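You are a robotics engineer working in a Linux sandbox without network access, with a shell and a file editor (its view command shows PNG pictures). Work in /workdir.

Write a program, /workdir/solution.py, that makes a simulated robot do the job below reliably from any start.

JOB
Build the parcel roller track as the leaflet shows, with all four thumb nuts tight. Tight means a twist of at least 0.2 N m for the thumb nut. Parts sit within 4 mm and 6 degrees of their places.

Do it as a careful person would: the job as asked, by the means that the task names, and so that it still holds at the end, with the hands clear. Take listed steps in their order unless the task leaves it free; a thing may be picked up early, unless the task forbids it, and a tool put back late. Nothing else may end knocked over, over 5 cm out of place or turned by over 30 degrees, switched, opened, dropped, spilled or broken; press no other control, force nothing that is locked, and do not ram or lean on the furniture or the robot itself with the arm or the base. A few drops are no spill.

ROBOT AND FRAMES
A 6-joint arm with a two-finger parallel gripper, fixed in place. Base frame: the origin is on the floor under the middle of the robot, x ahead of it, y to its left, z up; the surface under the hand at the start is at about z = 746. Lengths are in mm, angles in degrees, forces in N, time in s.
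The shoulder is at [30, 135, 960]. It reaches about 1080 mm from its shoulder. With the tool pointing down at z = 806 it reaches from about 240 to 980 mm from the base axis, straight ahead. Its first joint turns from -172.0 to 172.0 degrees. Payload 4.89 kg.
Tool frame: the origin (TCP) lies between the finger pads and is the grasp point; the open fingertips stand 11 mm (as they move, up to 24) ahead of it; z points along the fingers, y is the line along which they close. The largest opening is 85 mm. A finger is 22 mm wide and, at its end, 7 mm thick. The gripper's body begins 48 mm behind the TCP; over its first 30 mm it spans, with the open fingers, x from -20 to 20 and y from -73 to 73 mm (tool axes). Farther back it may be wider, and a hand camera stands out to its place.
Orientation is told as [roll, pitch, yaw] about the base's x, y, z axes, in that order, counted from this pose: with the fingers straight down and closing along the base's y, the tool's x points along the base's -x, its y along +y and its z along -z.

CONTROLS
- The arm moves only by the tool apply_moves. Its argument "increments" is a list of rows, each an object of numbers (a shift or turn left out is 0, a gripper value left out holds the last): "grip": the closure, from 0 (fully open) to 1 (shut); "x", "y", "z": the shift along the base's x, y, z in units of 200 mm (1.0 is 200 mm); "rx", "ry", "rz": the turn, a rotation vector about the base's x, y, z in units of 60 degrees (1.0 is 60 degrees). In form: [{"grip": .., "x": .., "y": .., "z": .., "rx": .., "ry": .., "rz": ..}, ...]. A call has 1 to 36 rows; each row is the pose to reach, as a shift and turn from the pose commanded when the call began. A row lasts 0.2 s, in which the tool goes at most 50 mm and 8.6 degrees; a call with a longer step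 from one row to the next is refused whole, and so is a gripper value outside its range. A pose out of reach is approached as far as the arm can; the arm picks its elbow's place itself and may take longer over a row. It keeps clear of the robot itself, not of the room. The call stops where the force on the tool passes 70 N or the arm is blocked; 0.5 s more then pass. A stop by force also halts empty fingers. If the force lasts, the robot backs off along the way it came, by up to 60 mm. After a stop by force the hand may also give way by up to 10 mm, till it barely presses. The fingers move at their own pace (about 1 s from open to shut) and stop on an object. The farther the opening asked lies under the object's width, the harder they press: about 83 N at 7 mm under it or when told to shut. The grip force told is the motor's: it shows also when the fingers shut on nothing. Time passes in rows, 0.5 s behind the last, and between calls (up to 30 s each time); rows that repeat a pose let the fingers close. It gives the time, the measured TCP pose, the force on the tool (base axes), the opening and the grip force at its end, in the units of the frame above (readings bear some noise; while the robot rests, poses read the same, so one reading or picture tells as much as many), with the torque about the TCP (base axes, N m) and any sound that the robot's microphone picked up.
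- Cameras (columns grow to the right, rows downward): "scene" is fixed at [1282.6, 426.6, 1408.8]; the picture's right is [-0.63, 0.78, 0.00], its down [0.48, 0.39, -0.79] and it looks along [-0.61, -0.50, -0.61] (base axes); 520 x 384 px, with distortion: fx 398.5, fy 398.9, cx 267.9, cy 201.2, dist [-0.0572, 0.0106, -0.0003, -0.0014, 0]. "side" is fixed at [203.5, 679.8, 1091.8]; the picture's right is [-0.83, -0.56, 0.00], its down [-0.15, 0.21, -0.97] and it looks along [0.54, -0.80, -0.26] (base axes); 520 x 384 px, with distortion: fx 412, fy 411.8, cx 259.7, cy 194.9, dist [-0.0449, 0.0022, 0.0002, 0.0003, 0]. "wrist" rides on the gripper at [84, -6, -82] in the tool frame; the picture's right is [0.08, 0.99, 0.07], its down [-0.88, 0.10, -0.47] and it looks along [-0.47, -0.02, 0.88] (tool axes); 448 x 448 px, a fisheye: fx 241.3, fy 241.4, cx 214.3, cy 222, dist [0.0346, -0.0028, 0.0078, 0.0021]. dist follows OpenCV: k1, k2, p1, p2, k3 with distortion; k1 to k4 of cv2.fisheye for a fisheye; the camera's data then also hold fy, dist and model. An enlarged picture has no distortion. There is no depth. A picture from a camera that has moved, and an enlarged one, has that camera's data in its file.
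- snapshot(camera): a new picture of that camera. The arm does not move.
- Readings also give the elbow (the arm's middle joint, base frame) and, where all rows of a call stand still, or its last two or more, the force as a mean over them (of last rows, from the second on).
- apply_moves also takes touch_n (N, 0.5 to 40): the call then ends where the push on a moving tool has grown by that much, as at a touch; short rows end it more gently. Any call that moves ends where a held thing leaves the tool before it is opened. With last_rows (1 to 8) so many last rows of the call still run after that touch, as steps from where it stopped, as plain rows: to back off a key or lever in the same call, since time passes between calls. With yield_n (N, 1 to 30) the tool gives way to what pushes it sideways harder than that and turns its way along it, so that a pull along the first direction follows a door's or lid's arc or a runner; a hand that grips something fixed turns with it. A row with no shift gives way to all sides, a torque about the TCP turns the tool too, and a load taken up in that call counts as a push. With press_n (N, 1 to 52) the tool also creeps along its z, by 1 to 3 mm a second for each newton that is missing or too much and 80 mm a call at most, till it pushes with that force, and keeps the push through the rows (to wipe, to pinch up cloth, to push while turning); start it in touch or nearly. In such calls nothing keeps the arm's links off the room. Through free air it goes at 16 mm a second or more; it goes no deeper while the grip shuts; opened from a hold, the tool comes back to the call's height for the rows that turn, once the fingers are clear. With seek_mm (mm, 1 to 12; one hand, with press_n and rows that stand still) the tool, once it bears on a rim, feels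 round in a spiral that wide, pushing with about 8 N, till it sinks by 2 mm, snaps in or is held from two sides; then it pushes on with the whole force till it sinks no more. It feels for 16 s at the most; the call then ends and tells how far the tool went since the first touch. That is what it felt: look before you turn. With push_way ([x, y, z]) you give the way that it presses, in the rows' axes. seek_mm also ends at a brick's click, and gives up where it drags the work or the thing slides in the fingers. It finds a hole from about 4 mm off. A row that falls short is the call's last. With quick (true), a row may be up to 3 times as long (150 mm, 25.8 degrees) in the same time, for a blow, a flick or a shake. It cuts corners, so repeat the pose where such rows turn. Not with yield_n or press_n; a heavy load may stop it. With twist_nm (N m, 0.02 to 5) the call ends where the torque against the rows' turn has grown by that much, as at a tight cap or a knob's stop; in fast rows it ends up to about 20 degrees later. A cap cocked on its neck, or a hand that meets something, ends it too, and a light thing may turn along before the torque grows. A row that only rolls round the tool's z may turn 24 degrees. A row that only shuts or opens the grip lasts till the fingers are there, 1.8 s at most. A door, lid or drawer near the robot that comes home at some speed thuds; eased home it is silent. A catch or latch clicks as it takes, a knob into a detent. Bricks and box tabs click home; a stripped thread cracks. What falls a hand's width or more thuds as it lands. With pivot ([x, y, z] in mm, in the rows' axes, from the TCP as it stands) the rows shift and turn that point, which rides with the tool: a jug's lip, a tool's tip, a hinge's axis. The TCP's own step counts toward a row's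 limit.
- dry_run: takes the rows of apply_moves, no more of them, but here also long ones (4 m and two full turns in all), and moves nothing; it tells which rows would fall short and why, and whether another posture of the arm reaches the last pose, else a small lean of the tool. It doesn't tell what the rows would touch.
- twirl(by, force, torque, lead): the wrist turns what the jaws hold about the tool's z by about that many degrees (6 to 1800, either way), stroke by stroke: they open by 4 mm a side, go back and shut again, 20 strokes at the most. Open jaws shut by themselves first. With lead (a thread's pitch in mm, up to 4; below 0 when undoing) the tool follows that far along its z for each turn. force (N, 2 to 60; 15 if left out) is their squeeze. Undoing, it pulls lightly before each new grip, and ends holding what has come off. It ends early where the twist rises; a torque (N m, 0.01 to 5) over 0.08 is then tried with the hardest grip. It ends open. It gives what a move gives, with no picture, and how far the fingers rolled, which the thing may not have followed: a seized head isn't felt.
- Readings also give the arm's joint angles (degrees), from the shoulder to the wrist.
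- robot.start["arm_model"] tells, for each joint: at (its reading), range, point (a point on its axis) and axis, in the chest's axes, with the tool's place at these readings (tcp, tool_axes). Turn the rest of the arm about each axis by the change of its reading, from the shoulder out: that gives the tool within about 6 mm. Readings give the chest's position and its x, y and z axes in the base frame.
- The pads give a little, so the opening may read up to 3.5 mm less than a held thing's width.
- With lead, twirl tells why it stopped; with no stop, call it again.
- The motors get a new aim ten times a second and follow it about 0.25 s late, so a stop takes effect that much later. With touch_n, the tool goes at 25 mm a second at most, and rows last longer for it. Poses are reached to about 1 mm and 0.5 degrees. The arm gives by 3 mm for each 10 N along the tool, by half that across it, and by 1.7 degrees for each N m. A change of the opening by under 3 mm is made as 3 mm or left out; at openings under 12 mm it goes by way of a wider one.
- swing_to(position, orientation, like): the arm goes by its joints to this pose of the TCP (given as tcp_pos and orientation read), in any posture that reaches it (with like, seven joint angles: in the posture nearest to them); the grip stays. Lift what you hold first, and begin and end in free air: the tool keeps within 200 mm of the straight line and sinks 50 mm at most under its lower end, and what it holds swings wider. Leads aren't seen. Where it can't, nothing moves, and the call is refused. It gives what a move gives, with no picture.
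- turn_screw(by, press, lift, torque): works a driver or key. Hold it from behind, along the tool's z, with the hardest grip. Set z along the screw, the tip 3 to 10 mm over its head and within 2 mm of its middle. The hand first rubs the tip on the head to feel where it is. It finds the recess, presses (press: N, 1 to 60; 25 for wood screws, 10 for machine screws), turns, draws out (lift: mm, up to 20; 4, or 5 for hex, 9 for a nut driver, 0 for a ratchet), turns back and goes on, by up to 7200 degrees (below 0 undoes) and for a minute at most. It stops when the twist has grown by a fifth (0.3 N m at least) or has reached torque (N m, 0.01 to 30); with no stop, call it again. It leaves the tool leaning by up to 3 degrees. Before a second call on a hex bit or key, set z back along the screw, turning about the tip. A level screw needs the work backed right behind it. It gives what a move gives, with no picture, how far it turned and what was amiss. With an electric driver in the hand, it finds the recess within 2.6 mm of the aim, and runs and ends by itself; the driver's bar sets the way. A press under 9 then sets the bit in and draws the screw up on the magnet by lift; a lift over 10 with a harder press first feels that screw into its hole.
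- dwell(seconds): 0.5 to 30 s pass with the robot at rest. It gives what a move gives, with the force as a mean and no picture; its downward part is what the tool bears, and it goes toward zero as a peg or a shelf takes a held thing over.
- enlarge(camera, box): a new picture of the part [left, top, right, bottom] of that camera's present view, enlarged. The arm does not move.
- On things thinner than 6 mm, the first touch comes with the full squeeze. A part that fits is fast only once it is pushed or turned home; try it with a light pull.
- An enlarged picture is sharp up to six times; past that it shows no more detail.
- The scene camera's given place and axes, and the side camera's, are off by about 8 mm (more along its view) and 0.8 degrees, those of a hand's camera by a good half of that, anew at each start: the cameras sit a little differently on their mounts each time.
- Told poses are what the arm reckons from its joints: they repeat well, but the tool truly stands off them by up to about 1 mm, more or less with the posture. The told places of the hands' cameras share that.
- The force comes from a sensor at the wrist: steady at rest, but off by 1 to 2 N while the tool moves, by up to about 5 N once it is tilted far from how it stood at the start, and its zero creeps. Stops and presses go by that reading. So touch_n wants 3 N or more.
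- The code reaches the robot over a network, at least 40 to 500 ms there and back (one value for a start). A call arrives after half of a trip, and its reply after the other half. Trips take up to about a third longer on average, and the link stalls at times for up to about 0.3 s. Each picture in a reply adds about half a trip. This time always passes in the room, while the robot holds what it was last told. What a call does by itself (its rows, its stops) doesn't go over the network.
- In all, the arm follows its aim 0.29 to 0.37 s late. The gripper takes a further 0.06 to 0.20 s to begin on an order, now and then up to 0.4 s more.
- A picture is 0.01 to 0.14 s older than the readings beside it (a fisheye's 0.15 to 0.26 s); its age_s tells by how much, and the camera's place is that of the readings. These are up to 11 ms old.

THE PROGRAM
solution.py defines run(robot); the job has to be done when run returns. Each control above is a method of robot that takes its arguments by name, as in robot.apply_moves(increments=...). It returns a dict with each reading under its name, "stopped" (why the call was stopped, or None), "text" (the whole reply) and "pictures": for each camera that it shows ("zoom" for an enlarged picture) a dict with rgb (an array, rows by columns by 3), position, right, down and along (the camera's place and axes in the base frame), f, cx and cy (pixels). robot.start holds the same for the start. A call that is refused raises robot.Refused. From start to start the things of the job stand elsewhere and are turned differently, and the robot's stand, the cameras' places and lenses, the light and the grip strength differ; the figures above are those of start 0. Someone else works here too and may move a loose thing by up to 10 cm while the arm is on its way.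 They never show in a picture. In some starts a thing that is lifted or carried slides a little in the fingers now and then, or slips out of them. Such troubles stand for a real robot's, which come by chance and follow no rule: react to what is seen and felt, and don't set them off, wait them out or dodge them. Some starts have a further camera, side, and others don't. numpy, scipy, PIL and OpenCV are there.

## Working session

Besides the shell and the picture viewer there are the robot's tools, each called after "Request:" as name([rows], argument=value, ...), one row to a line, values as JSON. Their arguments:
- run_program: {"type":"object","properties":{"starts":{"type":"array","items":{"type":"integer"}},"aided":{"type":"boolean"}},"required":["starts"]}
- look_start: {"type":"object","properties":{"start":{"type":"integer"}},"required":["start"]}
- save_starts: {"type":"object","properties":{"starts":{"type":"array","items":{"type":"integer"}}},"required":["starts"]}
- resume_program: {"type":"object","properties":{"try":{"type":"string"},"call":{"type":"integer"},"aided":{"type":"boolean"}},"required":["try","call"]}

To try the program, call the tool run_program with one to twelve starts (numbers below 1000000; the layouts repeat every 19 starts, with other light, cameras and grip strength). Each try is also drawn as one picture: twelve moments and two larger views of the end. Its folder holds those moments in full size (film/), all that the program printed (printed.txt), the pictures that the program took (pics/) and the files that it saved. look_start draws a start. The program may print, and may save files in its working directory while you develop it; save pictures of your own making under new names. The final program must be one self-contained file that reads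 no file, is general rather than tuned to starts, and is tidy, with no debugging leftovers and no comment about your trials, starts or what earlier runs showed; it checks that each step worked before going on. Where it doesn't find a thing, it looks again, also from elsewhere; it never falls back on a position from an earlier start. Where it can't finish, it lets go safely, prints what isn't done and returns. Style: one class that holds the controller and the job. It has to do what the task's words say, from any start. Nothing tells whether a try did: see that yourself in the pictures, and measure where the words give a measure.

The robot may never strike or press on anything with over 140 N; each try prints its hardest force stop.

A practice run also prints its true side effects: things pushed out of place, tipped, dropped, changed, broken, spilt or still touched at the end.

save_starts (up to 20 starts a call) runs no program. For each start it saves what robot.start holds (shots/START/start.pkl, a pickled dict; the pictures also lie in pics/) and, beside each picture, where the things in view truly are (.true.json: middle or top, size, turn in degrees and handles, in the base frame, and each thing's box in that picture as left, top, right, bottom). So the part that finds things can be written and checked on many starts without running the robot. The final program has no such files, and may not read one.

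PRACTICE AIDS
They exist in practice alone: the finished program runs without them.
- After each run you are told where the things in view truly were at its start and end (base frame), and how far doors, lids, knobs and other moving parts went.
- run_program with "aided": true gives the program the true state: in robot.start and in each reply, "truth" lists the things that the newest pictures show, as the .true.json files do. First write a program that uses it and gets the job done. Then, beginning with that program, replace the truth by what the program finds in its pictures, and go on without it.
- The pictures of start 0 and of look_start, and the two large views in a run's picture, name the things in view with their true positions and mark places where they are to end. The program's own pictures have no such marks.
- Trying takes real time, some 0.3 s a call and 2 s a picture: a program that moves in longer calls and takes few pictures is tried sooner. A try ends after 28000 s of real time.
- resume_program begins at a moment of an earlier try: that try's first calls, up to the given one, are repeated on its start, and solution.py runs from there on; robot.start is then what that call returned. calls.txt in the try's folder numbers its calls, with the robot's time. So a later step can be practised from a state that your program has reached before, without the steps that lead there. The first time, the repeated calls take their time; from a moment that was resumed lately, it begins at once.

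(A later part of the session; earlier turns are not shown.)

```bash
cd /workdir && cat src/d_job.py
```

```text
# ---------------------------------------------------------------- holding parts

def hold(width, gap, level, bite, depth, offsets=(0,), proud=0.0, axes=np.eye(3)):
    """A way to hold a part across the y of axes, from about their z, and to set it in.

    gap lies between the part and each opened finger. The fingers aim at a point at the height level and
    at one of the offsets along x, and their tips go past it by bite. The part sinks into its place by
    depth, of which proud is left when it is let go.
    """
    return Record(width=width, gap=gap, level=level, bite=bite, depth=depth, offsets=offsets, proud=proud, axes=axes)


HOLDS = {
    "steel roller": hold(28, 1.7, 0, 5, 16, (0, -20, 20)),
    "brake roller": hold(28, 1.7, 0, 5, 16, (0, -20, 20)),
    "end stop": hold(6, 4, 23, 12, 32, (0, -25, 25, -45, 45)),
    "spacer": hold(18, 2.5, 14, 5.5, 71.2),
    "guide rail": hold(34, 2.5, 0, 3.8, 23.2, (0, -25, 25, -50, 50)),
    "thumb nut": hold(27.5, 2.5, 0, 4.5, 13.2, proud=5.5),
}
# For parts that lie so that they have to be stood on edge before they can be taken the usual way.
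TURNING_HOLDS = {
    "end stop": hold(70, 3, 35, 6, 42, axes=np.column_stack([Y, Z, X])),
    "thumb nut": hold(27.5, 2.5, 0, 9, 5, axes=turn(90 * Y)),
}


def same_poses(item):
    """The poses in which a part would look as it does; of a round part, those with a level y."""
    axes, spin = item.at[:3, :3], item.solids[0][2]
    if spin is None:
        return [item.at @ pose(axes=turn(180 * flip)) for flip in (0 * X, X, Y, Z)]
    poses = []
    for axis in [axes[:, spin]] if item.kind == "thumb nut" else [axes[:, spin], -axes[:, spin]]:
        others = [turn((heading(axes[:, 0]) + yaw) * Z) @ X for yaw in range(0, 360, 15)] if abs(axis[2]) > 0.9 else [Z, -Z]
        for y in unit(np.cross(axis, others)):
            columns = [np.cross(y, axis), y, axis] if spin == 2 else [axis, y, np.cross(axis, y)]
            poses.append(pose(item.at[:3, 3], np.column_stack(columns)))
    return poses


def leaflet_steps(far):
    """Each part's kind, the place of its middle in the frame and its turn there, in the leaflet's order.

    far is the sign of the frame's y on the side away from the robot, which is built first.
    """
    sides = (80 * far, -80 * far)
    return ([("steel roller", (u, 0, 34), 90) for u in NOTCHES if u != NOTCHES[-2]]
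            + [("brake roller", (NOTCHES[-2], 0, 34), 90), ("end stop", (STOP_SLOT, 0, 49), 90)]
            + [("spacer", (u, v, 32), 0) for v in sides for u in (-115, 115)]
            + [("guide rail", (0, v, 61), 0) for v in sides]
            + [("thumb nut", (u, v, 74), 0) for v in sides for u in (-115, 115)])


# ---------------------------------------------------------------- the job

Setback = RuntimeError  # a step went wrong and has to be begun again
TIGHT = 0.38  # N m, well over the 0.2 N m that the job asks for
BOARD = 8.0  # the height of the boards on which the parts are laid out
# Where to look for parts, from the frame's middle.
STATIONS = [(0, 330), (0, -380), (-150, -420), (130, -400), (0, -260), (-130, 330), (130, 330), (-120, 0), (60, 0)]
WRIST_END = 158  # how far the last joint is turned either way


class TrackBuilder:
    def __init__(self, robot):
        self.robot = robot
        self.frame, self.table, self.size = None, 750.0, 1.0
        self.steps, self.done = leaflet_steps(1), []
        self.loose = []  # parts whose place is known
        self.bumps = []  # what the fingers have met unseen
        self.fixtures = []  # what else the hand has to keep clear of
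        self.stations = list(STATIONS)
        self.clues, self.blanks = [], []  # where a part went missing, and where a close look showed none
        self.held = None
        start = robot.start
        self.model = start["arm_model"]
        self.chest = pose(start["chest position"], np.array(start["chest axes"]).T)
        self.take(start)
        self.aim = self.home = self.tool
        self.lens = start["pictures"]["wrist"]
        self.mount = np.linalg.inv(self.tool) @ camera_pose(self.lens)
        self.seat = Record(error=np.eye(4))

    # ------------------------------------------------------------ moving

    def take(self, reply):
        self.reply = reply
        self.tool = pose(reply["tcp_pos"], tool_axes(*reply["orientation"][::-1]))
        self.opening = reply["gripper_width"]

    def joints_for(self, goal, bend=14):
        """The joint angles for a pose, or None unless it leaves the elbow so much bend."""
        joints = arm_joints(self.model, np.linalg.inv(self.chest) @ goal)
        if joints is None or joints[3] < bend:
            return None
        low, high = np.array(self.model["range"]).T
        return joints if ((joints > low + 6) & (joints < high - 6))[high > low].all() else None

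    def steps_between(self, start, goal, speed):
        """Poses a row apart on the straight way, turning the way round that the wrist allows."""
        twist = wrapped(heading(goal[:3, 1]) - heading(start[:3, 1]))
        if abs(twist) > 20 or np.linalg.norm(goal[:2, 3] - start[:2, 3]) > 100:
            a, b = (arm_joints(self.model, np.linalg.inv(self.chest) @ end) for end in (start, goal))
            if a is not None and b is not None:
                twist += 360 * round((b[0] - b[-1] - a[0] + a[-1] - twist) / 360)
        tilt = turn_vector(turn(-twist * Z) @ goal[:3, :3] @ start[:3, :3].T)
        shift = goal[:3, 3] - start[:3, 3]
        n = int(np.ceil(max(np.linalg.norm(shift) / (0.2 * speed), (abs(twist) + np.linalg.norm(tilt)) / 8.2) - 1e-3))
        return [pose(start[:3, 3] + k * shift, turn(k * twist * Z) @ turn(k * tilt) @ start[:3, :3])
                for k in np.linspace(0, 1, n + 1)[1:]]

    def send(self, steps, opening=None, **options):
        """Runs through poses, one a row; tells whether the arm got to the last one without a stop."""
        for first in range(0, len(steps), 36):
            rows = []
            for step in steps[first:first + 36]:
                change = [*(step[:3, 3] - self.aim[:3, 3]) / 200, *turn_vector(step[:3, :3] @ self.aim[:3, :3].T) / 60]
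                rows.append(dict(zip(("x", "y", "z", "rx", "ry", "rz"), map(float, change))))
                if opening is not None:
                    rows[-1]["grip"] = float(np.clip(1 - opening / WIDEST, 0, 1))
            try:
                self.take(self.robot.apply_moves(increments=rows, **options))
            except self.robot.Refused as refusal:
                raise Setback(f"a move was refused ({refusal})") from None
            self.aim = self.tool if self.reply["stopped"] else step
            if self.held and self.opening < self.held.width - 4:
                lost, self.held = self.held, None
                self.clues.append(self.tool[:3, 3])
                self.grip(lost.plan.opening)
                raise Setback(f"the {lost.kind} has slipped out of the fingers")
            if self.reply["stopped"]:
                return False
        return True

    def move(self, *goals, speed=240, opening=None, rest=3, **options):
        steps = [self.aim]
        for goal in goals:
            steps += self.steps_between(steps[-1], goal, speed)
        return self.send(steps[1:] + steps[-1:] * rest, opening, **options)

    def go(self, *goals, **options):
        """A move through free air."""
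        if not self.move(*goals, **options):
            raise Setback(f"the arm was {self.reply['stopped']}")
        # Rows count from the commanded pose, which isn't told: the readings keep aim from drifting off it.
        lag = np.linalg.inv(self.aim) @ self.tool
        self.aim = self.aim @ pose(0.3 * lag[:3, 3], turn(0.3 * turn_vector(lag[:3, :3])))

    def settle(self, goal, **options):
        """Goes to a pose exactly."""
        for _ in range(3):
            self.go(goal, **options)
            if np.linalg.norm((carry(goal, 30 * Z) - carry(self.tool, 30 * Z))[:2]) < 0.65:
                break

    def cruising(self, at):
        """A pose raised so far that the hand and what it holds pass over everything on the table."""
        points = np.vstack([carry(at, hand_skin(60)), *([outline(self.in_hand(at))] if self.held else [])])
        top = max([self.table + 86 * self.size] + [outline(part)[:, 2].max() for part in self.loose])
        lift = max(0, top + 20 - points[:, 2].min())
        while any(distance_to(fixture, points + lift * Z).min() < 15 for fixture in self.fixtures):
            lift += 10
        return shifted(at, lift * Z)

    def travel(self, *goals, opening=None):
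        """Goes up to cruising height and on to the poses, or as near over them as that height allows."""
        steps = [self.cruising(self.aim)]
        for goal in goals:
            steps += self.steps_between(steps[-1], self.cruising(goal), 220)
        self.go(*map(self.cruising, steps), opening=opening)

    def feel(self, goal, speed=25, force=5):
        """Goes toward a pose till something is touched; tells how far short of it the hand ended."""
        way = unit(goal[:3, 3] - self.aim[:3, 3])
        arrived = self.move(goal, speed=speed, rest=1, touch_n=force)
        short = (goal[:3, 3] - self.tool[:3, 3]) @ way
        if not arrived:
            self.aim = shifted(goal, -short * way)
        return short

    def grip(self, opening):
        self.send([self.aim] * 2, opening)

    # ------------------------------------------------------------ looking

    def zoom(self, point, half):
        """An enlarged view from the hand camera of what lies within about half of a point."""
        local = within(self.tool @ self.mount @ self.seat.error, point)
        rim = (local[:2] + half * np.array([[-1, 0], [1, 0], [0, -1], [0, 1]])) / max(local[2], 20)
        lens = self.lens
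        matrix = np.array([[lens["f"], 0, lens["cx"]], [0, lens["fy"], lens["cy"]], [0, 0, 1]])
        pixels = cv2.fisheye.distortPoints(rim[None], matrix, np.array(lens["dist"], float))[0]
        side = np.clip(np.ptp(pixels, axis=0).max() / 2, 24, 175)
        middle = np.clip((pixels.min(0) + pixels.max(0)) / 2, side, np.array(lens["rgb"].shape[1::-1]) - 1 - side)
        box = [int(round(edge)) for edge in (*(middle - side), *(middle + side))]
        picture = self.robot.enlarge(camera="wrist", box=box)["pictures"]["zoom"]
        return view_of(picture, self.seat, hand(self.tool, self.opening))

    def zoom_on(self, item):
        return self.zoom(item.at[:3, 3], radius_of(item) + 18)

    def look_from(self, point, distance, yaw=None, pitch=0.0, roll=0.0, opening=None):
        """Brings the camera to see a point clear of the fingers: from straight above with pitch and
        roll at 0, else from as near to the angles as the arm gets. Tells whether it could."""
        outward = unit(point * [1, 1, 0])
        for slant, swivel in product((0, 8, 16, 24, 32, 40, -12, -24), (0, 25, -25)):
            axes = (turn(slant * np.cross(outward, Z))
                    @ tool_axes((heading(point) if yaw is None else yaw) + swivel, 8 + pitch, roll))
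            goal = self.cruising(pose(point - axes @ (self.mount[:3, 3] + distance * turn(-8 * Y) @ Z), axes))
            if self.joints_for(goal, 24) is not None:
                self.travel(goal, opening=opening)
                return True
        return False

    def place_of(self, step):
        kind, middle, yaw = step
        return thing(kind, self.frame.at @ pose(np.multiply(middle, self.size), turn(yaw * Z)), self.size)

    def around(self, item, reach=260):
        """The other things near a thing."""
        return [other for other in (self.frame, *self.fixtures, *self.loose)
                if other is not item and distance_to(other, item.at[:3, 3]) < reach]

    def forget(self, part):
        self.loose = [other for other in self.loose if other is not part]

    # ------------------------------------------------------------ the frame

    def spot_frame(self, middle, models):
        """One picture from high over a point, and where it shows the frame; models differ in size."""
        self.look_from(middle, 430)
        views = [self.zoom(middle, 310)]
        spots = [found for model in models for found in spot(views, model, RESTS["frame"][0], middle, 480, 1)]
        return views, max(spots, key=lambda found: found.score, default=None)

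    def find_frame(self):
        models = [thing("frame", np.eye(4), size) for size in (0.92, 0.98, 1.04)]
        for x, y in ((660, 0), (620, -200), (620, 200), (780, 0), (520, 0)):
            views, frame = self.spot_frame(np.array([x, y, self.table]), models)
            if frame:
                ways = [fit(thing("frame", frame.at @ pose(axes=turn(yaw * Z)), frame.size), views,
                            (20, 20, 40, 0.01, 0.01, 10), (12, 8, 4, 2)) for yaw in (0, 180)]
                frame = max(ways, key=lambda way: way.match)
                if frame.match > 0.5 and self.measure_frame(frame):
                    self.steps = leaflet_steps(1 if frame.at[:2, 1] @ frame.at[:2, 3] > 0 else -1)
                    return
        raise Setback("the track frame isn't found")

    def measure_frame(self, frame):
        """Finds the frame's pose and size and the camera's true seat from views all round the frame."""
        outward = heading(frame.at[:3, 3])
        yaw = outward + wrapped(2 * (heading(frame.at[:3, 1]) - outward)) / 2
        middle, views = pose(frame.at[:3, 3] + 40 * Z, turn((yaw - 90) * Z)), []
        for u, distance, swivel, pitch, roll in ((0, 400, 0, -22, 0), (-100, 230, 0, 15, 0), (-60, 260, -90, 0, 0),
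                                                 (0, 300, 0, 0, 25), (100, 230, 0, 0, -22), (60, 260, 90, 0, 0)):
            if self.look_from(carry(middle, u * X), distance, yaw + swivel, pitch, roll, WIDEST):
                for side in (-1, 1):
                    point, half = ((u / 2 + 100 * side) * X, 110) if abs(u) < 80 else (1.2 * u * X + 60 * side * Y, 70)
                    views.append(self.zoom(carry(middle, point), half))
        slack = (20, 20, 40, 0.01, 0.01, 10)
        fit(frame, views, slack, (12, 10, 8, 6, 5, 4, 3, 2, 1), calibrate=True)
        best_fit(frame, [frame.at, frame.at @ pose(axes=turn(180 * Z))], views, slack, ())
        if fit(frame, views, slack, (4, 3, 2, 1.5, 1, 0.6, 0.5), calibrate=True).match < 0.8:
            self.seat.error = np.eye(4)
            return False
        self.frame, self.table, self.size = frame, frame.at[2, 3], frame.size
        return True

    def sight_frame(self, point, *steps):
        """Brings the frame's pose up to date from a picture of its part round a point, with the parts of
        further steps on it. If it isn't there, it is sought from above, and the answer is False."""
        others = [*self.loose, *([self.in_hand()] if self.held else [])]
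        frame = frame_with([*self.done, *steps], self.frame.at, self.size)
        in_place = fit(frame, [self.zoom(point, 130)], (3, 3, 0.05, 0.01, 0.01, 1), (4, 3, 2, 1, 0.6, 0.4), others).match > 0.6
< truncated lines 278-387 >
...kind, (self.tool if tool is None else tool) @ self.held.at, self.size)

    def awkwardness(self, tool, opening, others):
        """How poor a pose is for the opened hand; infinite where it is out of reach or hits something."""
        points = carry(tool, hand_skin(round(opening)))
        if angle_between(tool[:3, 2], -Z) > 58 or points[:, 2].min() < self.table - 0.5:
            return np.inf
        room = np.array([np.inf] + [distance_to(other, points).min() for other in others])
        joints = self.joints_for(tool) if room.min() > -2 else None
        if joints is None or self.joints_for(shifted(tool, 100 * Z), 8) is None:
            return np.inf
        cramped = np.interp(room, (-2, 1, 5, 25), (30, 9, 1, 0)).sum()
        return cramped + abs(joints[-1]) / 60 + 0.2 * max(0, 30 - joints[3])

    def plan_with(self, hold, part, places):
        """The best way to bring a part to one of some places with a hold."""
        opening = min(hold.width * self.size + 2 * hold.gap, WIDEST)
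        near_part, near_place = self.around(part, 150) + self.bumps, self.around(places[0], 150)
        near_place = [other for other in near_place if other is not part]
        floor, tip = outline(part)[:, 2].min(), fingertip(hold.width * self.size)
        if part.kind == "thumb nut":  # one finger may come down on the edge of a board beside it
            floor = max(floor, self.table + BOARD * self.size)
        best = Record(cost=np.inf)
        for cost, lean, offset in sorted((abs(lean) / 4 + abs(offset) / 8, lean, offset) for offset in hold.offsets
                                         for lean in (0, 10, -10, 20, -20, 35, -35, 45, -45, 55, -55)):
            if cost >= best.cost:
                break
            bite = hold.bite * self.size - 5 * abs(np.sin(np.radians(lean)))
            grasp = (pose(axes=hold.axes) @ pose(np.multiply([offset, 0, hold.level], self.size), turn(lean * Y) @ FINGERS_DOWN)
                     @ pose((bite - tip) * Z))
            picks = [(np.inf, None, None)]
            for at in same_poses(part):
                sunk = floor + 1.2 - carry(at @ grasp, [[-11, 0, tip], [11, 0, tip]])[:, 2].min()
                tool = shifted(at @ grasp, max(sunk, 0) * Z)
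                picks.append((self.awkwardness(tool, opening, near_part), tool, np.linalg.inv(at) @ tool))
            pick_cost, tool, grasp = min(picks, key=lambda pick: pick[0])
            for end in (end for place in places for end in same_poses(place) if cost + pick_cost < best.cost):
                total = cost + pick_cost + self.awkwardness(shifted(end @ grasp, hold.proud * Z), opening, near_place)
                if total < best.cost:
                    best = Record(cost=total, hold=hold, opening=opening, tool=tool, grasp=grasp, end=end)
        return best

    def plan(self, part, place):
        """The best way to bring a part to its place, or else to stand it on edge first."""
        plan = self.plan_with(HOLDS[part.kind], part, [place])
        if plan.cost < np.inf or part.kind not in TURNING_HOLDS:
            return plan
        if part.kind == "end stop":
            between_rollers = np.multiply([(NOTCHES[3] + NOTCHES[4]) / 2, 0, PLATE_TOP + 69], self.size)
            stands = [self.frame.at @ pose(between_rollers, np.column_stack([Z, X, Y]))]
        else:
            middle = [*part.at[:2, 3], outline(part)[:, 2].min() + 13.5 * self.size]
            stands = [pose(middle, turn(yaw * Z) @ ON_SIDE) for yaw in range(0, 360, 30)]
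        plan = self.plan_with(TURNING_HOLDS[part.kind], part, [thing(part.kind, at, self.size) for at in stands])
        plan.cost += 100
        return plan

    def reach_for(self, part, tool, opening):
        """Lowers the opened fingers round a part; gives the pose over it from which they came."""
        across = tool[:3, 1]
        up = unit(Z - across[2] * across)
        height = max(self.table + 62 * self.size, outline(part)[:, 2].max()) + 10 - carry(tool, hand_skin(30))[:, 2].min()
        over = shifted(tool, height / up[2] * up)
        self.travel(over, opening=opening)
        self.settle(over)
        if self.feel(tool) > 2:
            for side in (-1, 1):
                fingertip_at = self.tool @ pose([0, side * (opening / 2 + 3.5), fingertip(opening)])
                self.bumps.append(thing("bump", fingertip_at, 1.0, [((0, 0, 0), (8, 0.1, 3), None)]))
            self.go(over)
            raise Setback(f"the fingers met something beside the {part.kind}")
        return over

    def fetch(self, place):
        """Takes up a part for a place."""
        kind = place.kind
        if self.clues or not any(part.kind == kind for part in self.loose):
            self.search(kind)
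        plans = [(self.plan(part, place), part) for part in self.loose if part.kind == kind]
        if not plans:
            raise Setback(f"no {kind} is found")
        # What lies on the frame is in the way, so it goes first.
        plan, part = min(plans, key=lambda each: each[0].cost - 500 * (distance_to(self.frame, outline(each[1])).min() < 15))
        seen_at = part.at[:3, 3]
        if not self.examine(part, plan.tool if plan.cost < np.inf else None):
            self.forget(part)
            self.clues.append(seen_at)
            self.blanks.append(seen_at)
            raise Setback(f"the {kind} isn't where it was seen")
        plan = self.plan(part, place)
        if plan.cost == np.inf:
            self.bumps = []
            raise Setback(f"the fingers can't get at the {kind}")
        over = self.reach_for(part, plan.tool, plan.opening)
        self.grip(0)
        width = plan.hold.width * self.size
        if not width - 4 < self.opening < width + 2:
            self.grip(plan.opening)
            self.go(over)
            raise Setback(f"the {kind} isn't between the fingers")
        self.forget(part)
        self.held = Record(kind=kind, at=np.linalg.inv(plan.grasp), width=width, plan=plan)
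        self.go(over, speed=100)

    # ------------------------------------------------------------ setting a part in

    def sight_held(self):
        """Measures how the part sits in the fingers, where it may have slid."""
        part, axes = self.in_hand(), self.tool[:3, :3]
        views = [self.zoom_on(part)]
        fit(part, views, (2, 0.3, 0.7, 0.2, 0.7, 0.2), (2, 1, 0.6, 0.4), axes=axes)
        if part.match < 0.85:
            slid = self.in_hand()
            guesses = [self.tool @ pose([x, 0, 18 + z], turn(tilt * Y)) @ pose(-18 * Z) @ self.held.at
                       for x, z, tilt in product((-9, 0, 9), (-5, 0, 5), (-16, -8, 0, 8, 16))]
            best_fit(slid, guesses, views, (6, 0.3, 6, 0.2, 8, 0.2), (), axes)
            if slid.match > part.match + 0.08:
                part = slid
        if part.match < 0.5:
            raise Setback(f"the {part.kind} sits askew in the fingers")
        self.held.at = np.linalg.inv(self.tool) @ part.at

    def let_go(self):
        """Opens the fingers and draws them up; gives the part as it was left."""
        part, plan, self.held = self.in_hand(), self.held.plan, None
        self.grip(plan.opening)
        self.go(shifted(self.aim, 60 * Z), speed=120)
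        return part

    def set_down(self, tool):
        """Lowers the held part onto what lies under it with the tool about at a pose, and leaves it there."""
        self.travel(tool)
        self.feel(shifted(tool, -10 * Z), force=4)
        self.loose.append(self.let_go())

    def insert(self, step):
        """Brings the held part into its place, but doesn't let go."""
        hold, end = self.held.plan.hold, np.linalg.inv(self.frame.at) @ self.held.plan.end
        depth = hold.depth * self.size

        def over(height):
            return shifted(self.frame.at @ end @ np.linalg.inv(self.held.at), height * Z)

        if step[0] == "guide rail":  # it is turned on the robot's side, clear of the leaflet behind the frame
            middle = self.frame.at[:3, 3]
            self.travel(pose(middle - 50 * unit(middle * [1, 1, 0]), over(0)[:3, :3]))
        for _ in range(5):
            self.travel(over(depth + 28))
            self.sight_held()
            if not self.sight_frame(self.place_of(step).at[:3, 3]):
                continue
            self.go(over(depth + 28), over(depth + 3))
            self.settle(over(depth + 3))
            if self.feel(over(depth - 5), speed=8, force=4) < 1.5:
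                self.feel(over(hold.proud - 1))
            bottom, before = over(hold.proud + 2.5)[2, 3], np.inf
            while bottom < self.tool[2, 3] < before - 2:  # it bears on a rim, and the last search got it deeper
                before = self.tool[2, 3]
                self.send([self.aim] * 2, press_n=6, seek_mm=3, push_way=[0, 0, -1])
            if self.tool[2, 3] <= bottom:
                return
            self.go(shifted(self.aim, (over(depth + 10) - self.aim)[2, 3] * Z), speed=80)
        raise Setback(f"the {step[0]} doesn't go into its place")

    def is_seated(self, step, proud=0.0):
        """Whether the pictures show a part in its place, or so far over it. One that is elsewhere counts as loose again."""
        def expected():
            return thing(step[0], shifted(self.place_of(step).at, proud * Z), self.size)

        def near():
            return distance_to(expected(), outline(part)).max() < 3

        self.sight_frame(expected().at[:3, 3], step)
        part = expected()
        fit(part, [self.zoom_on(part)], (2, 2, 0.3, 0.2, 0.2, 1), (3, 2, 1, 0.6), self.around(part))
        if part.match > 0.7 and near():
            return True
        part = expected()
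        if not self.examine(part):
            self.clues.append(expected().at[:3, 3])
            return False
        if not near():
            self.loose.append(part)
        return near()

    # ------------------------------------------------------------ tightening a nut

    def roll_to(self, wrist, rate=23.5, **options):
        """Rolls the hand round its own axis to an angle of the last joint; tells whether it got so far."""
        angle = wrist - self.reply["joint angles"][-1]
        calls = int(abs(angle) / 170) + 1
        for _ in range(calls):
            start, angles = self.aim, np.linspace(0, angle / calls, int(abs(angle) / calls / rate) + 2)[1:]
            if not self.send([start @ pose(axes=turn(each * Z)) for each in angles], **options):
                self.aim = start @ pose(axes=turn(heading(start[:3, :3].T @ self.tool[:3, 0]) * Z))
                return False
        return True

    def turn_home(self):
        """Turns a gripped nut on in small steps; tells whether it is tight. Single readings of the twist are rough."""
        twists = [0.0] * 5
        while np.mean(twists[-5:]) < TIGHT and self.reply["joint angles"][-1] < WRIST_END:
            self.send([self.aim @ pose(axes=turn(4 * Z))])
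            twists.append(self.reply["wrist_torque"][2])
        return np.mean(twists[-5:]) > 0.75 * TIGHT

    def tighten(self, step):
        """Screws down the nut that sits on a stud, stroke by stroke."""
        hold = HOLDS["thumb nut"]
        width = hold.width * self.size
        opening = width + 2 * hold.gap
        self.sight_frame(self.place_of(step).at[:3, 3], step)
        nut = self.place_of(step)
        tool = pose(nut.at[:3, 3] + (fingertip(width) - hold.bite * self.size) * Z, tool_axes(heading(nut.at[:3, 3])))
        over = self.reach_for(nut, tool, opening)
        tight = False
        for _ in range(14):
            self.roll_to(-WRIST_END)
            self.grip(0)
            gripped = width - 4 < self.opening < width + 2
            if gripped:
                self.move(shifted(self.aim, -1.5 * Z), rest=0)  # a light push, which follows the thread
                tight = not self.roll_to(WRIST_END - 55, 16, twist_nm=0.12) and self.turn_home()
            self.grip(opening)
            if tight or not gripped:
                break
            self.move(pose(tool[:3, 3], self.aim[:3, :3]), rest=0)
        self.go(pose(over[:3, 3] + 40 * Z, self.aim[:3, :3]), speed=120)
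        self.roll_to(0)
        if not tight:
            raise Setback("the thumb nut doesn't get tight")

    # ------------------------------------------------------------ the whole job

    def put_in(self, step):
        if self.held:
            self.set_down(self.held.plan.tool)
        self.fetch(self.place_of(step))
        plan = self.held.plan
        if plan.hold is not HOLDS[step[0]]:
            self.set_down(plan.end @ plan.grasp)
            raise Setback(f"the {step[0]} had to be stood on edge")
        try:
            self.insert(step)
            self.let_go()
        except Setback:
            if self.held or np.linalg.norm((self.tool - self.place_of(step).at)[:2, 3]) > 60:
                raise
            self.travel()  # the part has slipped out over its place, and may have fallen into it
        if not self.is_seated(step, plan.hold.proud):
            raise Setback(f"the {step[0]} isn't in its place")

    def persist(self, tries, action, *arguments):
        """Begins an action again after each setback; tells whether it came to its end."""
        for _ in range(tries):
            try:
                action(*arguments)
                return True
            except Setback as trouble:
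                print(f"Setback: {trouble}.")
        return False

    def mark(self, done):
        self.done, self.frame = done, frame_with(done, self.frame.at, self.size)
        self.bumps, self.clues = [], []

    def inspect(self):
        """Looks over the built track and strikes off what isn't in its place. The rails hide the spacers."""
        for step in [step for step in self.done if step[0] != "spacer"]:
            others = [other for other in self.done if other != step]
            self.look_from(self.place_of(step).at[:3, 3], 260, heading(self.frame.at[:3, 3]), -15, opening=WIDEST)
            self.mark(others)
            if self.is_seated(step):
                self.mark([*others, step])

    def withdraw(self):
        if self.held:
            self.set_down(self.held.plan.tool)
        self.travel(self.home)

    def build(self):
        if self.persist(2, self.find_frame):
            self.persist(2, self.find_leaflet)
            for step in self.steps:
                if not self.persist(12, self.put_in, step):
                    break
                if step[0] == "thumb nut" and not self.persist(3, self.tighten, step):
                    break
                self.mark([*self.done, step])
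            else:
                self.persist(1, self.inspect)
        self.persist(3, self.withdraw)
        left = [step[0] for step in self.steps if step not in self.done]
        print("Not done: " + ", ".join(f"{left.count(kind)} x {kind}" for kind in dict.fromkeys(left)) + "." if left
              else "The roller track is built, with all four thumb nuts tight.")


def run(robot):
    TrackBuilder(robot).build()
```

```bash
cd /workdir && sed -n 268,395p src/d_job.py
```

```text
            return False
        self.frame, self.table, self.size = frame, frame.at[2, 3], frame.size
        return True

    def sight_frame(self, point, *steps):
        """Brings the frame's pose up to date from a picture of its part round a point, with the parts of
        further steps on it. If it isn't there, it is sought from above, and the answer is False."""
        others = [*self.loose, *([self.in_hand()] if self.held else [])]
        frame = frame_with([*self.done, *steps], self.frame.at, self.size)
        in_place = fit(frame, [self.zoom(point, 130)], (3, 3, 0.05, 0.01, 0.01, 1), (4, 3, 2, 1, 0.6, 0.4), others).match > 0.6
        if not in_place:
            views, found = self.spot_frame(self.frame.at[:3, 3], [frame])
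            at = found.at if found else self.frame.at
            at = at @ pose(axes=turn((0 if at[:3, 0] @ self.frame.at[:3, 0] > 0 else 180) * Z))
            guesses = [self.frame.at] + [at @ pose(42 * k * self.size * X) for k in (-1, 0, 1)]
            best_fit(frame, guesses, views, (20, 20, 0.05, 0.01, 0.01, 10), self.loose)
            if frame.match < 0.5:
                raise Setback("the track frame isn't seen")
        self.frame.at = frame.at
        return in_place

    def find_leaflet(self):
        """Finds the leaflet behind the frame from two views, so that the hand can keep clear of it."""
        for aside in (0, -150, 150):
            point, views = self.frame.at[:3, 3] + [300, aside, 110], []
            for swivel in (-11, 11):
                self.look_from(point, 440, swivel, -45, opening=WIDEST)
                views.append(self.zoom(point, 330))
            leaflet = leaflet_among(shared_points(views), self.table)
            if leaflet and distance_to(leaflet, outline(self.frame)).min() > -10:
                self.fixtures.append(leaflet)
                return

    # ------------------------------------------------------------ finding the parts

    def wanted(self, kind):
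        """How many parts of a kind are neither built in nor known to lie somewhere."""
        return (sum(step[0] == kind and step not in self.done for step in self.steps)
                - sum(part.kind == kind for part in self.loose))

    def is_new(self, part, eye):
        """Whether a part is neither inside or behind something known, nor just a known one's image."""
        points, others = core(part), self.around(part)
        beyond = eye + 1.5 * (points - eye)
        twins = [other for other in (*others, *map(self.place_of, self.done)) if other.solids is part.solids]
        return not (any((distance_to(other, points) < 0).mean() > 0.1 for other in others)
                    or any(hidden_by(other, points, eye).mean() > 0.7 for other in others)
                    or any(hidden_by(twin, beyond, eye).mean() > 0.6 + 0.3 * (part.solids is ROLLER) for twin in twins))

    def candidates(self, views, kind, bases, middle):
        """What looks like a part of a kind, resting at one of some heights over the table; likeliest first."""
        count = sum(SOLIDS[step[0]] is SOLIDS[kind] for step in self.steps) + 4
        found = [part for rest, base in product(RESTS[kind], bases)
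                 for part in spot(views, thing(kind, np.eye(4), self.size), rest, middle + base * Z, 250, count)
                 if part.score > 0.45 and has_its_colour(part, views) and self.is_new(part, eye_of(views[0])[:3, 3])]
        for part in found:
            part.score -= 0.1 * sum(np.linalg.norm((part.at[:3, 3] - blank)[:2]) < 15 for blank in self.blanks)
        return sorted(found, key=lambda part: -part.score)

    def scan(self, point, sought, closely):
        """Looks for missing parts within about 220 mm of a point. Those that are laid out as usual are just
        noted. Others of the kind sought are examined; closely, also faint ones and those on top of things."""
        middle = self.frame.at[:3, 3] + np.clip(point - self.frame.at[:3, 3], (-250, -440, 0), (200, 440, 0))
        self.look_from(middle, 360, 0, opening=WIDEST)
        views = [self.zoom(middle + [a, b, 0], 115) for a, b in product((-110, 110), repeat=2)]
        eye = eye_of(views[0])[:3, 3]

        def is_missing(part):
            return self.wanted(part.kind) > 0 and self.is_new(part, eye)

        for kind in (kind for kind in HOLDS if self.wanted(kind) > 0):
            for part in self.candidates(views, kind, (16 if kind == "guide rail" else 7,), middle):
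                if (part.score > (0.66 if kind == "end stop" else 0.72) and part.at[2, 2] > 0.9 and is_missing(part)
                        and distance_to(self.frame, part.at[:3, 3]) > 25
                        and fit(part, views, (5, 5, 3, 0.01, 0.01, 5), (3, 2, 1, 0.7), self.around(part)).match > 0.35):
                    self.loose.append(part)
        tried = []
        for part in self.candidates(views, sought, (4, 22, 44) if closely else (4,), middle) if self.wanted(sought) > 0 else ():
            at = part.at
            if len(tried) < 3 and (closely or part.score > 0.66) and is_missing(part) and not any(
                    np.linalg.norm((at - other)[:2, 3]) < 20 and np.allclose(at[2, :3], other[2, :3]) for other in tried):
                if self.examine(part, views=views) and is_missing(part):
                    self.loose.append(part)
                else:
                    tried.append(at)
                    self.blanks.append(at[:3, 3])

    def search(self, kind):
        """Looks for the missing parts of a kind: where one went missing, then all round, then closely."""
        while self.clues:
            clue = self.clues.pop()
            for aside in (0 * X, -130 * X, 150 * Y, -150 * Y):
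                if self.wanted(kind) > 0:
                    self.scan(clue + aside, kind, True)
        for k in range(2 * len(self.stations)):
            if self.wanted(kind) > 0:
                self.stations.append(self.stations.pop(0))
                self.scan(self.frame.at[:3, 3] + [*self.stations[-1], 0], kind, k >= len(self.stations))

    def examine(self, part, tool=None, views=()):
        """Measures a part's pose from the side and from over the tool's pose for taking it; tells whether it is there."""
        middle, views = part.at[:3, 3], [view for view in views if in_picture(view, project(view, part.at[:3, 3]))]
        yaw = heading(middle if tool is None else np.cross(tool[:3, 1], Z))
        roll = 20 if (turn(yaw * Z) @ Y) @ (self.frame.at[:3, 3] / 2 - middle) < 0 else -20
        distance = max(230, 2.1 * radius_of(part))
        if self.look_from(middle, distance, yaw, -8, roll, WIDEST):
            views.insert(0, self.zoom_on(part))
        if tool is not None and tool[2, 2] < -0.9:
            self.travel(tool)
        else:
            self.look_from(middle, distance, yaw, -25, -roll / 2)
        views.insert(0, self.zoom_on(part))
        pin_down(part, views, self.around(part))
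        latest = fit(thing(part.kind, part.at, part.size), views[:1], (0.5, 0.5, 0.5, 0.1, 0.1, 0.1), (1,), self.around(part))
        return part.match > 0.65 and latest.match > 0.5 and has_its_colour(part, views[:2])

    # ------------------------------------------------------------ taking a part

    def in_hand(self, tool=None):
        return thing(self.held.kind, (self.tool if tool is None else tool) @ self.held.at, self.size)

    def awkwardness(self, tool, opening, others):
        """How poor a pose is for the opened hand; infinite where it is out of reach or hits something."""
        points = carry(tool, hand_skin(round(opening)))
        if angle_between(tool[:3, 2], -Z) > 58 or points[:, 2].min() < self.table - 0.5:
            return np.inf
        room = np.array([np.inf] + [distance_to(other, points).min() for other in others])
        joints = self.joints_for(tool) if room.min() > -2 else None
```

```bash
cd /workdir && cat src/a_vision.py
```

```text
"""Builds the parcel roller track: rollers, end stop, spacers, guide rails and thumb nuts.

All things are found with the hand camera, by fitting the edges of their known shapes to enlarged
pictures. The kit's size, the table's height and the camera's seat are measured on the track frame.
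Lengths are in mm, angles in degrees and poses are 4 x 4 matrices in the base frame.
"""
from functools import lru_cache
from itertools import product
from types import SimpleNamespace as Record

import cv2
import numpy as np
from scipy.spatial.transform import Rotation

X, Y, Z = np.eye(3)

# The kit at its nominal size. The frame's origin is under its middle, with x toward the end stop.
NOTCHES = [-165.0 + 42 * k for k in range(8)]
STOP_SLOT = 168.0
STUDS = [(u, v) for v in (-80.0, 80.0) for u in (-115.0, 115.0)]
PLATE_TOP, WALL_TOP, STUD_TOP = 8.0, 46.0, 79.2
CUTS = [(u, 4.5, 30.0) for u in NOTCHES] + [(STOP_SLOT, 3.6, 14.0)]  # middle, half width, floor
TEETH = list(zip([-190.0] + [u + w for u, w, _ in CUTS], [u - w for u, w, _ in CUTS] + [190.0]))

# Each solid is (middle, half sizes, axis round which it is a cylinder or None for a box).
ROLLER = [((0, 0, 0), (55, 14, 14), 0), ((0, 0, 0), (57, 11.5, 11.5), 0), ((0, 0, 0), (69, 4, 4), 0)]
SOLIDS = {
    "steel roller": ROLLER,
    "brake roller": ROLLER,
    "end stop": [((0, 0, 0), (69, 3, 35), None)],
    "spacer": [((0, 0, 0), (9, 9, 24), 2)],
    "guide rail": [((0, 0, 0), (150, 17, 5), None)],
    "thumb nut": [((0, 0, 2.5), (13.75, 13.75, 5.5), 2), ((0, 0, -5.5), (8, 8, 2.5), 2)],
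    "frame": [((0, 0, 5.5), (189.8, 97.8, 2), None)]
    + [((-13, v, 19), (177, 3, 11), None) for v in (-62, 62)]
    + [(((a + b) / 2, v, 27), ((b - a) / 2 - 1, 3, 19), None) for a, b in TEETH for v in (-62, 62)]
    + [((u, v, 42), (3, 3, 36), 2) for u, v in STUDS],
}

# How the logarithms of red, green and blue change across an edge, going out of a face of that look.
ANY, DARK, BLUE, YELLOW, RED = range(5)
STEPS = np.array([[0, 0, 0], [1 / 3] * 3, [1, 0, -1], [-0.5, -0.5, 1], [-1, 1, 0]], np.float32)


# ---------------------------------------------------------------- poses

def unit(v):
    return v / (np.linalg.norm(v, axis=-1, keepdims=True) + 1e-12)


def turn(vector):
    """The matrix of a rotation vector in degrees."""
    return Rotation.from_rotvec(vector, degrees=True).as_matrix()


def turn_vector(matrix):
    return Rotation.from_matrix(matrix).as_rotvec(degrees=True)


def pose(place=(0, 0, 0), axes=None):
    result = np.eye(4)
    result[:3, 3] = place
    if axes is not None:
        result[:3, :3] = axes
    return result


def shifted(at, shift):
    return pose(at[:3, 3] + shift, at[:3, :3])


def carry(at, points):
    """Points given in the frame of a pose, in the frame that the pose is given in."""
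    return np.asarray(points, float) @ at[:3, :3].T + at[:3, 3]


def within(at, points):
    """The reverse of carry."""
    return (np.asarray(points, float) - at[:3, 3]) @ at[:3, :3]


def heading(v):
    return float(np.degrees(np.arctan2(v[1], v[0])))


def angle_between(a, b):
    return float(np.degrees(np.arccos(np.clip(unit(a) @ unit(b), -1, 1))))


def wrapped(angle):
    return (angle + 180) % 360 - 180


# ---------------------------------------------------------------- shapes

def thing(kind, at, size, solids=None):
    return Record(kind=kind, at=at, size=size, solids=solids or SOLIDS[kind], match=0.0)


def frame_with(steps, at, size):
    """The frame with the parts of some steps built in."""
    solids = list(SOLIDS["frame"])
    for kind, place, yaw in steps:
        order = (1, 0, 2) if yaw else (0, 1, 2)
        solids += [(tuple(np.add(place, middle)), tuple(half[k] for k in order), None if axis is None else order[axis])
                   for middle, half, axis in SOLIDS[kind]]
    return thing("frame", at, size, solids)


def distance_to(item, points):
    """How far points lie outside a thing (below 0: inside)."""
    local = within(item.at, points) / item.size
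    least = np.full(local.shape[:-1], np.inf)
    for middle, half, axis in item.solids:
        over = np.abs(local - middle) - half
        if axis is not None:
            across = np.linalg.norm(np.delete(local - middle, axis, -1), axis=-1)
            over = np.stack([over[..., axis], across - half[axis - 1]], -1)
        least = np.minimum(least, np.linalg.norm(np.maximum(over, 0), axis=-1) + np.minimum(over.max(-1), 0))
    return least * item.size


@lru_cache(maxsize=None)
def skin(solids):
    """Points spread over the surface of solids."""
    points = []
    for middle, half, axis in solids:
        ticks = [np.linspace(-1, 1, int(np.clip(h / 2.5 + 2, 3, 9))) for h in half]
        grid = np.array(list(product(*ticks)))
        grid = grid[np.abs(grid).max(1) == 1]
        if axis is not None:
            across = np.arange(3) != axis
            grid[:, across] /= np.maximum(np.linalg.norm(grid[:, across], axis=1, keepdims=True), 1)
        points.append(grid * half + middle)
    return np.vstack(points)


def outline(item):
    return carry(item.at, skin(tuple(item.solids)) * item.size)


def core(item):
    """Points well inside a part."""
    return carry(item.at, np.array(list(product((-0.5, 0, 0.5), repeat=3))) * item.solids[0][1] * item.size)


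def radius_of(item):
    return np.linalg.norm(outline(item) - item.at[:3, 3], axis=1).max()


def hidden_by(item, points, eye):
    """Which points a thing hides from the eye."""
    local = within(item.at, points) / item.size
    ray = within(item.at, eye) / item.size - local + 1e-9
    hidden = np.zeros(len(local), bool)
    for middle, half, axis in item.solids:
        start, half = local - middle, np.array(half) - 0.3
        a, b = (-half - start) / ray, (half - start) / ray
        enter, leave = np.minimum(a, b).max(1), np.maximum(a, b).min(1)
        if axis is not None:
            s, r = np.delete(start, axis, 1), np.delete(ray, axis, 1)
            rr = (r * r).sum(1)
            nearest = -(s * r).sum(1) / rr
            spread = np.sqrt(np.maximum(nearest ** 2 - ((s * s).sum(1) - half[axis - 1] ** 2) / rr, 0))
            enter, leave = np.maximum(enter, nearest - spread), np.minimum(leave, nearest + spread)
        hidden |= np.maximum(enter, 0) < np.minimum(leave, 1)
    return hidden


def line_edge(a, b, out, look, step):
    """Samples of a straight edge; each row holds point, tangent, outward direction and look."""
    a, b = np.asarray(a, float), np.asarray(b, float)
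    n = max(1, round(np.linalg.norm(b - a) / step))
    points = a + np.outer((np.arange(n) + 0.5) / n, b - a)
    return np.hstack([points, np.tile([*unit(b - a), *out, look], (n, 1))])


def ring_edge(middle, axis, radius, look, n, eye=None):
    """Samples of the rim of a face that looks along axis; given the eye, only its part in the outline."""
    angles = np.arange(n) * 2 * np.pi / n
    out = np.outer(np.cos(angles), Y) + np.outer(np.sin(angles), np.cross(axis, Y))
    points = middle + radius * out
    rows = np.column_stack([points, np.cross(axis, out), out, np.full(n, look)])
    if eye is None:
        return rows
    rows[:, 6:9] += axis
    return rows[(((eye - points) * out).sum(1) > 0) != ((eye - points) @ axis > 0)]


def flank_edges(a, b, radius, eye, look, step):
    """The two lines in the outline of a cylinder from a to b."""
    axis = unit(b - a)
    toward = eye - a - (eye - a) @ axis * axis
    if np.linalg.norm(toward) < 1.5 * radius:
        return []
    near = radius / np.linalg.norm(toward)
    outs = [near * unit(toward) + side * np.sqrt(1 - near ** 2) * np.cross(axis, unit(toward)) for side in (-1, 1)]
    return [line_edge(a + radius * out, b + radius * out, out, look, step) for out in outs]


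def box_edges(middle, half, eye, look, step, creases=True):
    rows = []
    for (i, j, k), si, sj in product(((0, 1, 2), (1, 2, 0), (2, 0, 1)), (-1, 1), (-1, 1)):
        a, b, along = si * np.eye(3)[i], sj * np.eye(3)[j], np.eye(3)[k] * (half[k] - 1)
        centre = np.asarray(middle) + a * half[i] + b * half[j]
        facing = int((eye - centre) @ a > 0) + int((eye - centre) @ b > 0)
        if facing == 1 or facing == 2 and creases:
            rows.append(line_edge(centre - along, centre + along, a + b, look if facing == 1 else ANY,
                                  min(step, half[k] / 3)))
    return rows


def stud_edges(top, eye):
    return flank_edges(top - 11.5 * Z, top - 1.5 * Z, 3.0, eye, ANY, 1) + [ring_edge(top, Z, 2.0, ANY, 20)]


@lru_cache(maxsize=1)
def wall_edges():
    rows = []
    for (a, b), v in product(TEETH, (-62, 62)):
        rows += [line_edge((a + 4, v + s, WALL_TOP), (b - 4, v + s, WALL_TOP), s * Y, ANY, 6) for s in (-3, 3)]
    for (u, half, _), v, side in product(CUTS, (-62, 62), (-1, 1)):
        lip = u + side * (half + 2)
        rows.append(line_edge((lip, v - 2.4, WALL_TOP), (lip, v + 2.4, WALL_TOP), X, ANY, 1.6))
    return rows


def edges_of(kind, eye):
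    """The edges that a thing shows to an eye, both in the thing's own frame."""
    if kind == "frame":
        rows = box_edges(*SOLIDS[kind][0][:2], eye, BLUE, 5, creases=False) + wall_edges()
        for u, v in STUDS:
            rows += stud_edges(np.array([u, v, STUD_TOP]), eye)
    elif kind == "end stop":
        rows = box_edges(*SOLIDS[kind][0][:2], eye, RED, 4)
    elif kind == "guide rail":
        up = Z * np.sign(eye[2])
        rows = box_edges(*SOLIDS[kind][0][:2], eye, YELLOW, 6)
        rows += [ring_edge(u * X + 5 * up, up, 4.0, DARK, 20) for u in (-115, 115)]
    elif kind == "spacer":
        up = Z if eye[2] > 0 else -Z
        rows = flank_edges(-23 * Z, 23 * Z, 9.0, eye, ANY, 3)
        rows += [ring_edge(24 * up, up, 9.0, ANY, 40), ring_edge(24 * up, up, 3.5, DARK, 20),
                 ring_edge(-24 * up, -up, 9.0, ANY, 24, eye)]
    elif kind == "thumb nut":
        rows = flank_edges(-2 * Z, 7 * Z, 13.75, eye, ANY, 3)
        if eye[2] > 0:
            rows += [ring_edge(8 * Z, Z, 13.75, ANY, 48), ring_edge(8 * Z, Z, 3.2, DARK, 24),
                     ring_edge(-3 * Z, -Z, 13.75, ANY, 24, eye)]
        else:
            rows += [ring_edge(-3 * Z, -Z, 13.75, ANY, 48), ring_edge(-8 * Z, -Z, 3.2, DARK, 24),
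                     ring_edge(-8 * Z, -Z, 8.0, ANY, 24), ring_edge(8 * Z, Z, 13.75, ANY, 24, eye)]
    else:
        rows = flank_edges(-53 * X, 53 * X, 14.0, eye, ANY, 5)
        for end in (-X, X):
            rows += flank_edges(59 * end, 68 * end, 4.0, eye, ANY, 2)
            rows += [ring_edge(55 * end, end, 13.0, ANY, 32), ring_edge(57 * end, end, 11.5, ANY, 40, eye),
                     ring_edge(68.7 * end, end, 3.6, ANY, 12, eye)]
    return np.vstack(rows)


# ---------------------------------------------------------------- pictures

def camera_pose(picture):
    axes = np.column_stack([picture["right"], picture["down"], picture["along"]])
    return pose(picture["position"], Rotation.from_matrix(axes).as_matrix())


def view_of(picture, seat, gripper):
    """An enlarged picture made ready for measuring. seat.error corrects the camera's told pose."""
    rgb = cv2.GaussianBlur(np.asarray(picture["rgb"], np.float32), (0, 0), 0.8)
    return Record(rgb=rgb, told=camera_pose(picture), seat=seat, gripper=gripper,
                  f=picture["f"], centre=np.array([picture["cx"], picture["cy"]]))


def eye_of(view):
    return view.told @ view.seat.error


def project(view, points):
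    local = within(eye_of(view), points)
    return view.centre + view.f * local[..., :2] / np.maximum(local[..., 2:], 1.0)


def in_picture(view, pixels, margin=2):
    return ((pixels >= margin) & (pixels < np.array(view.rgb.shape[1::-1]) - 1 - margin)).all(-1)


def colours_at(view, pixels):
    return cv2.remap(view.rgb, pixels.astype(np.float32), None, cv2.INTER_LINEAR, borderMode=cv2.BORDER_REPLICATE)


def logs(rgb):
    return np.log(rgb + 8)


def strength(change, looks):
    """How well changes of log colour suit edges of the given looks."""
    return np.where(looks == ANY, np.sqrt((change ** 2).mean(-1)), (change * STEPS[looks]).sum(-1))


def visible_edges(item, view, others):
    """The samples of a thing's edges that a view shows: points, pixels, outward normals and looks."""
    eye = eye_of(view)[:3, 3]
    rows = edges_of(item.kind, within(item.at, eye) / item.size)
    points = carry(item.at, rows[:, :3] * item.size)
    keep = in_picture(view, project(view, points), 4)
    for other in [item, *others, view.gripper]:
        if keep.any():
            keep[keep] = ~hidden_by(other, points[keep], eye)
    rows, points = rows[keep], points[keep]
    pixels = project(view, points)
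    along, out = (project(view, points + 0.1 * rows[:, k:k + 3] @ item.at[:3, :3].T) - pixels for k in (3, 6))
    normals = unit(along[:, ::-1] * [1, -1])
    normals[(normals * out).sum(1) < 0] *= -1
    return points, pixels, normals, rows[:, 9].astype(int)


def find_edges(view, pixels, normals, looks, reach):
    """How many pixels along its normal each sample's edge lies (nan: none within reach)."""
    n = int(min(reach.max(), 60)) + 4
    steps = np.arange(-n, n + 1)
    across = pixels[:, None] + steps[:, None] * normals[:, None]
    along = (normals[:, ::-1] * [1, -1])[:, None]
    profile = np.mean([colours_at(view, across + k * along) for k in (-1.2, 0, 1.2)], 0)
    power = strength(np.gradient(logs(profile), axis=1), looks[:, None])
    peak = (power >= np.roll(power, 1, 1)) & (power > np.roll(power, -1, 1)) & (power > 0.014)
    worth = np.sqrt(np.clip(power, 0, 0.12)) * np.exp(-(steps / reach[:, None]) ** 2)
    worth *= peak & (np.abs(steps) <= np.minimum(reach[:, None] + 0.5, n - 4))
    best, each = np.clip(worth.argmax(1), 3, 2 * n - 3), np.arange(len(pixels))
    # The logarithm pulls an edge to its dark side, so its exact place is taken from the plain colours.
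    slope = np.linalg.norm(np.gradient(profile, axis=1), axis=2)
    best += np.argmax([slope[each, best + k] for k in (-1, 0, 1)], 0) - 1
    a, b, c = (slope[each, best + k] for k in (-1, 0, 1))
    exact = steps[best] + np.clip(0.5 * (c - a) / np.maximum(2 * b - a - c, 1e-6), -0.5, 0.5)
    return np.where(worth.max(1) > 0, exact, np.nan)


def edge_misses(item, view, others, reach):
    """For each visible sample: its point, the normal of the plane of sight that holds the edge
    found for it, its distance from that plane and the size of a pixel there."""
    points, pixels, normals, looks = visible_edges(item, view, others)
    if not len(points):
        return points, points, np.zeros(0), np.zeros(0)
    eye = eye_of(view)
    planes = np.column_stack([normals, -(normals * (pixels - view.centre)).sum(1) / view.f])
    grain = within(eye, points)[:, 2] / view.f / np.linalg.norm(planes, axis=1)
    offsets = find_edges(view, pixels, normals, looks, np.maximum(reach / grain, 2.0))
    return points, unit(planes) @ eye[:3, :3].T, -offsets * grain, grain


def fit(item, views, slack, reaches=(3, 1.5, 0.8, 0.5), others=(), axes=np.eye(3), calibrate=False):
    """Moves a thing till its edges lie on those in the views; item.match tells the share that do.

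    slack is how far it is expected to be off: three shifts and three turns about axes. With
    calibrate, its size and the camera's seat are fitted too.
    """
    seat = views[0].seat
    prior = 1 / np.array([*slack[:3], *np.radians(slack[3:]), 0.05, 5, 5, 5, 0.01, 0.01, 0.01])[:13 if calibrate else 6]
    gone = np.zeros(len(prior))
    if calibrate:
        gone[7:] = [*seat.error[:3, 3], *np.radians(turn_vector(seat.error[:3, :3]))]
    for reach in reaches:
        rows, misses, grains = [], [], []
        for view in views:
            points, planes, miss, grain = edge_misses(item, view, others, reach)
            arm, eye = points - item.at[:3, 3], eye_of(view)
            rows.append(np.column_stack([
                planes @ axes, np.cross(arm, planes) @ axes, (planes * arm).sum(1),
                -planes @ eye[:3, :3], np.cross(planes, points - eye[:3, 3]) @ eye[:3, :3]])[:, :len(prior)])
            misses.append(miss)
            grains.append(grain)
        rows, miss, grain = np.vstack(rows), np.concatenate(misses), np.concatenate(grains)
        found = np.isfinite(miss)
        if found.sum() < 10:
            item.match = 0.0
            return item
        rows, miss, noise = rows[found], miss[found], np.hypot(0.4 * grain[found], 0.12)
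        step = np.zeros(len(prior))
        for width in (1, 0.6, 0.35, 0.2):
            weight = 0.25 / noise ** 2 / (1 + ((miss + rows @ step) / np.maximum(width * reach, noise)) ** 2) ** 2
            step = -np.linalg.solve(rows.T * weight @ rows + np.diag(prior ** 2),
                                    rows.T * weight @ miss + prior ** 2 * gone)
        gone += step
        item.at = pose(item.at[:3, 3] + axes @ step[:3], turn(np.degrees(axes @ step[3:6])) @ item.at[:3, :3])
        if calibrate:
            item.size *= 1 + step[6]
            seat.error = seat.error @ pose(step[7:10], turn(np.degrees(step[10:])))
        item.match = (np.abs(miss + rows @ step) < 2.5 * noise).sum() / max(len(found), 40 * len(views))
    return item


def plan_of(views, middle, half, grain, axes=np.eye(3)):
    """The views laid on a square of the plane through middle: colours, where they hold, and the points."""
    ticks = np.arange(-half, half, grain)
    points = middle + ticks[None, :, None] * axes[:, 0] + ticks[:, None, None] * axes[:, 1]
    total, weights = np.zeros(points.shape, np.float32), np.zeros(points.shape[:2], np.float32)
    for view in views:
        pixels = project(view, points)
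        weight = np.clip(np.minimum(pixels, np.array(view.rgb.shape[1::-1]) - 1 - pixels).min(-1), 0, 30)
        total += colours_at(view, pixels) * weight[..., None]
        weights += weight
    return total / np.maximum(weights, 1e-6)[..., None], weights > 0, points
```

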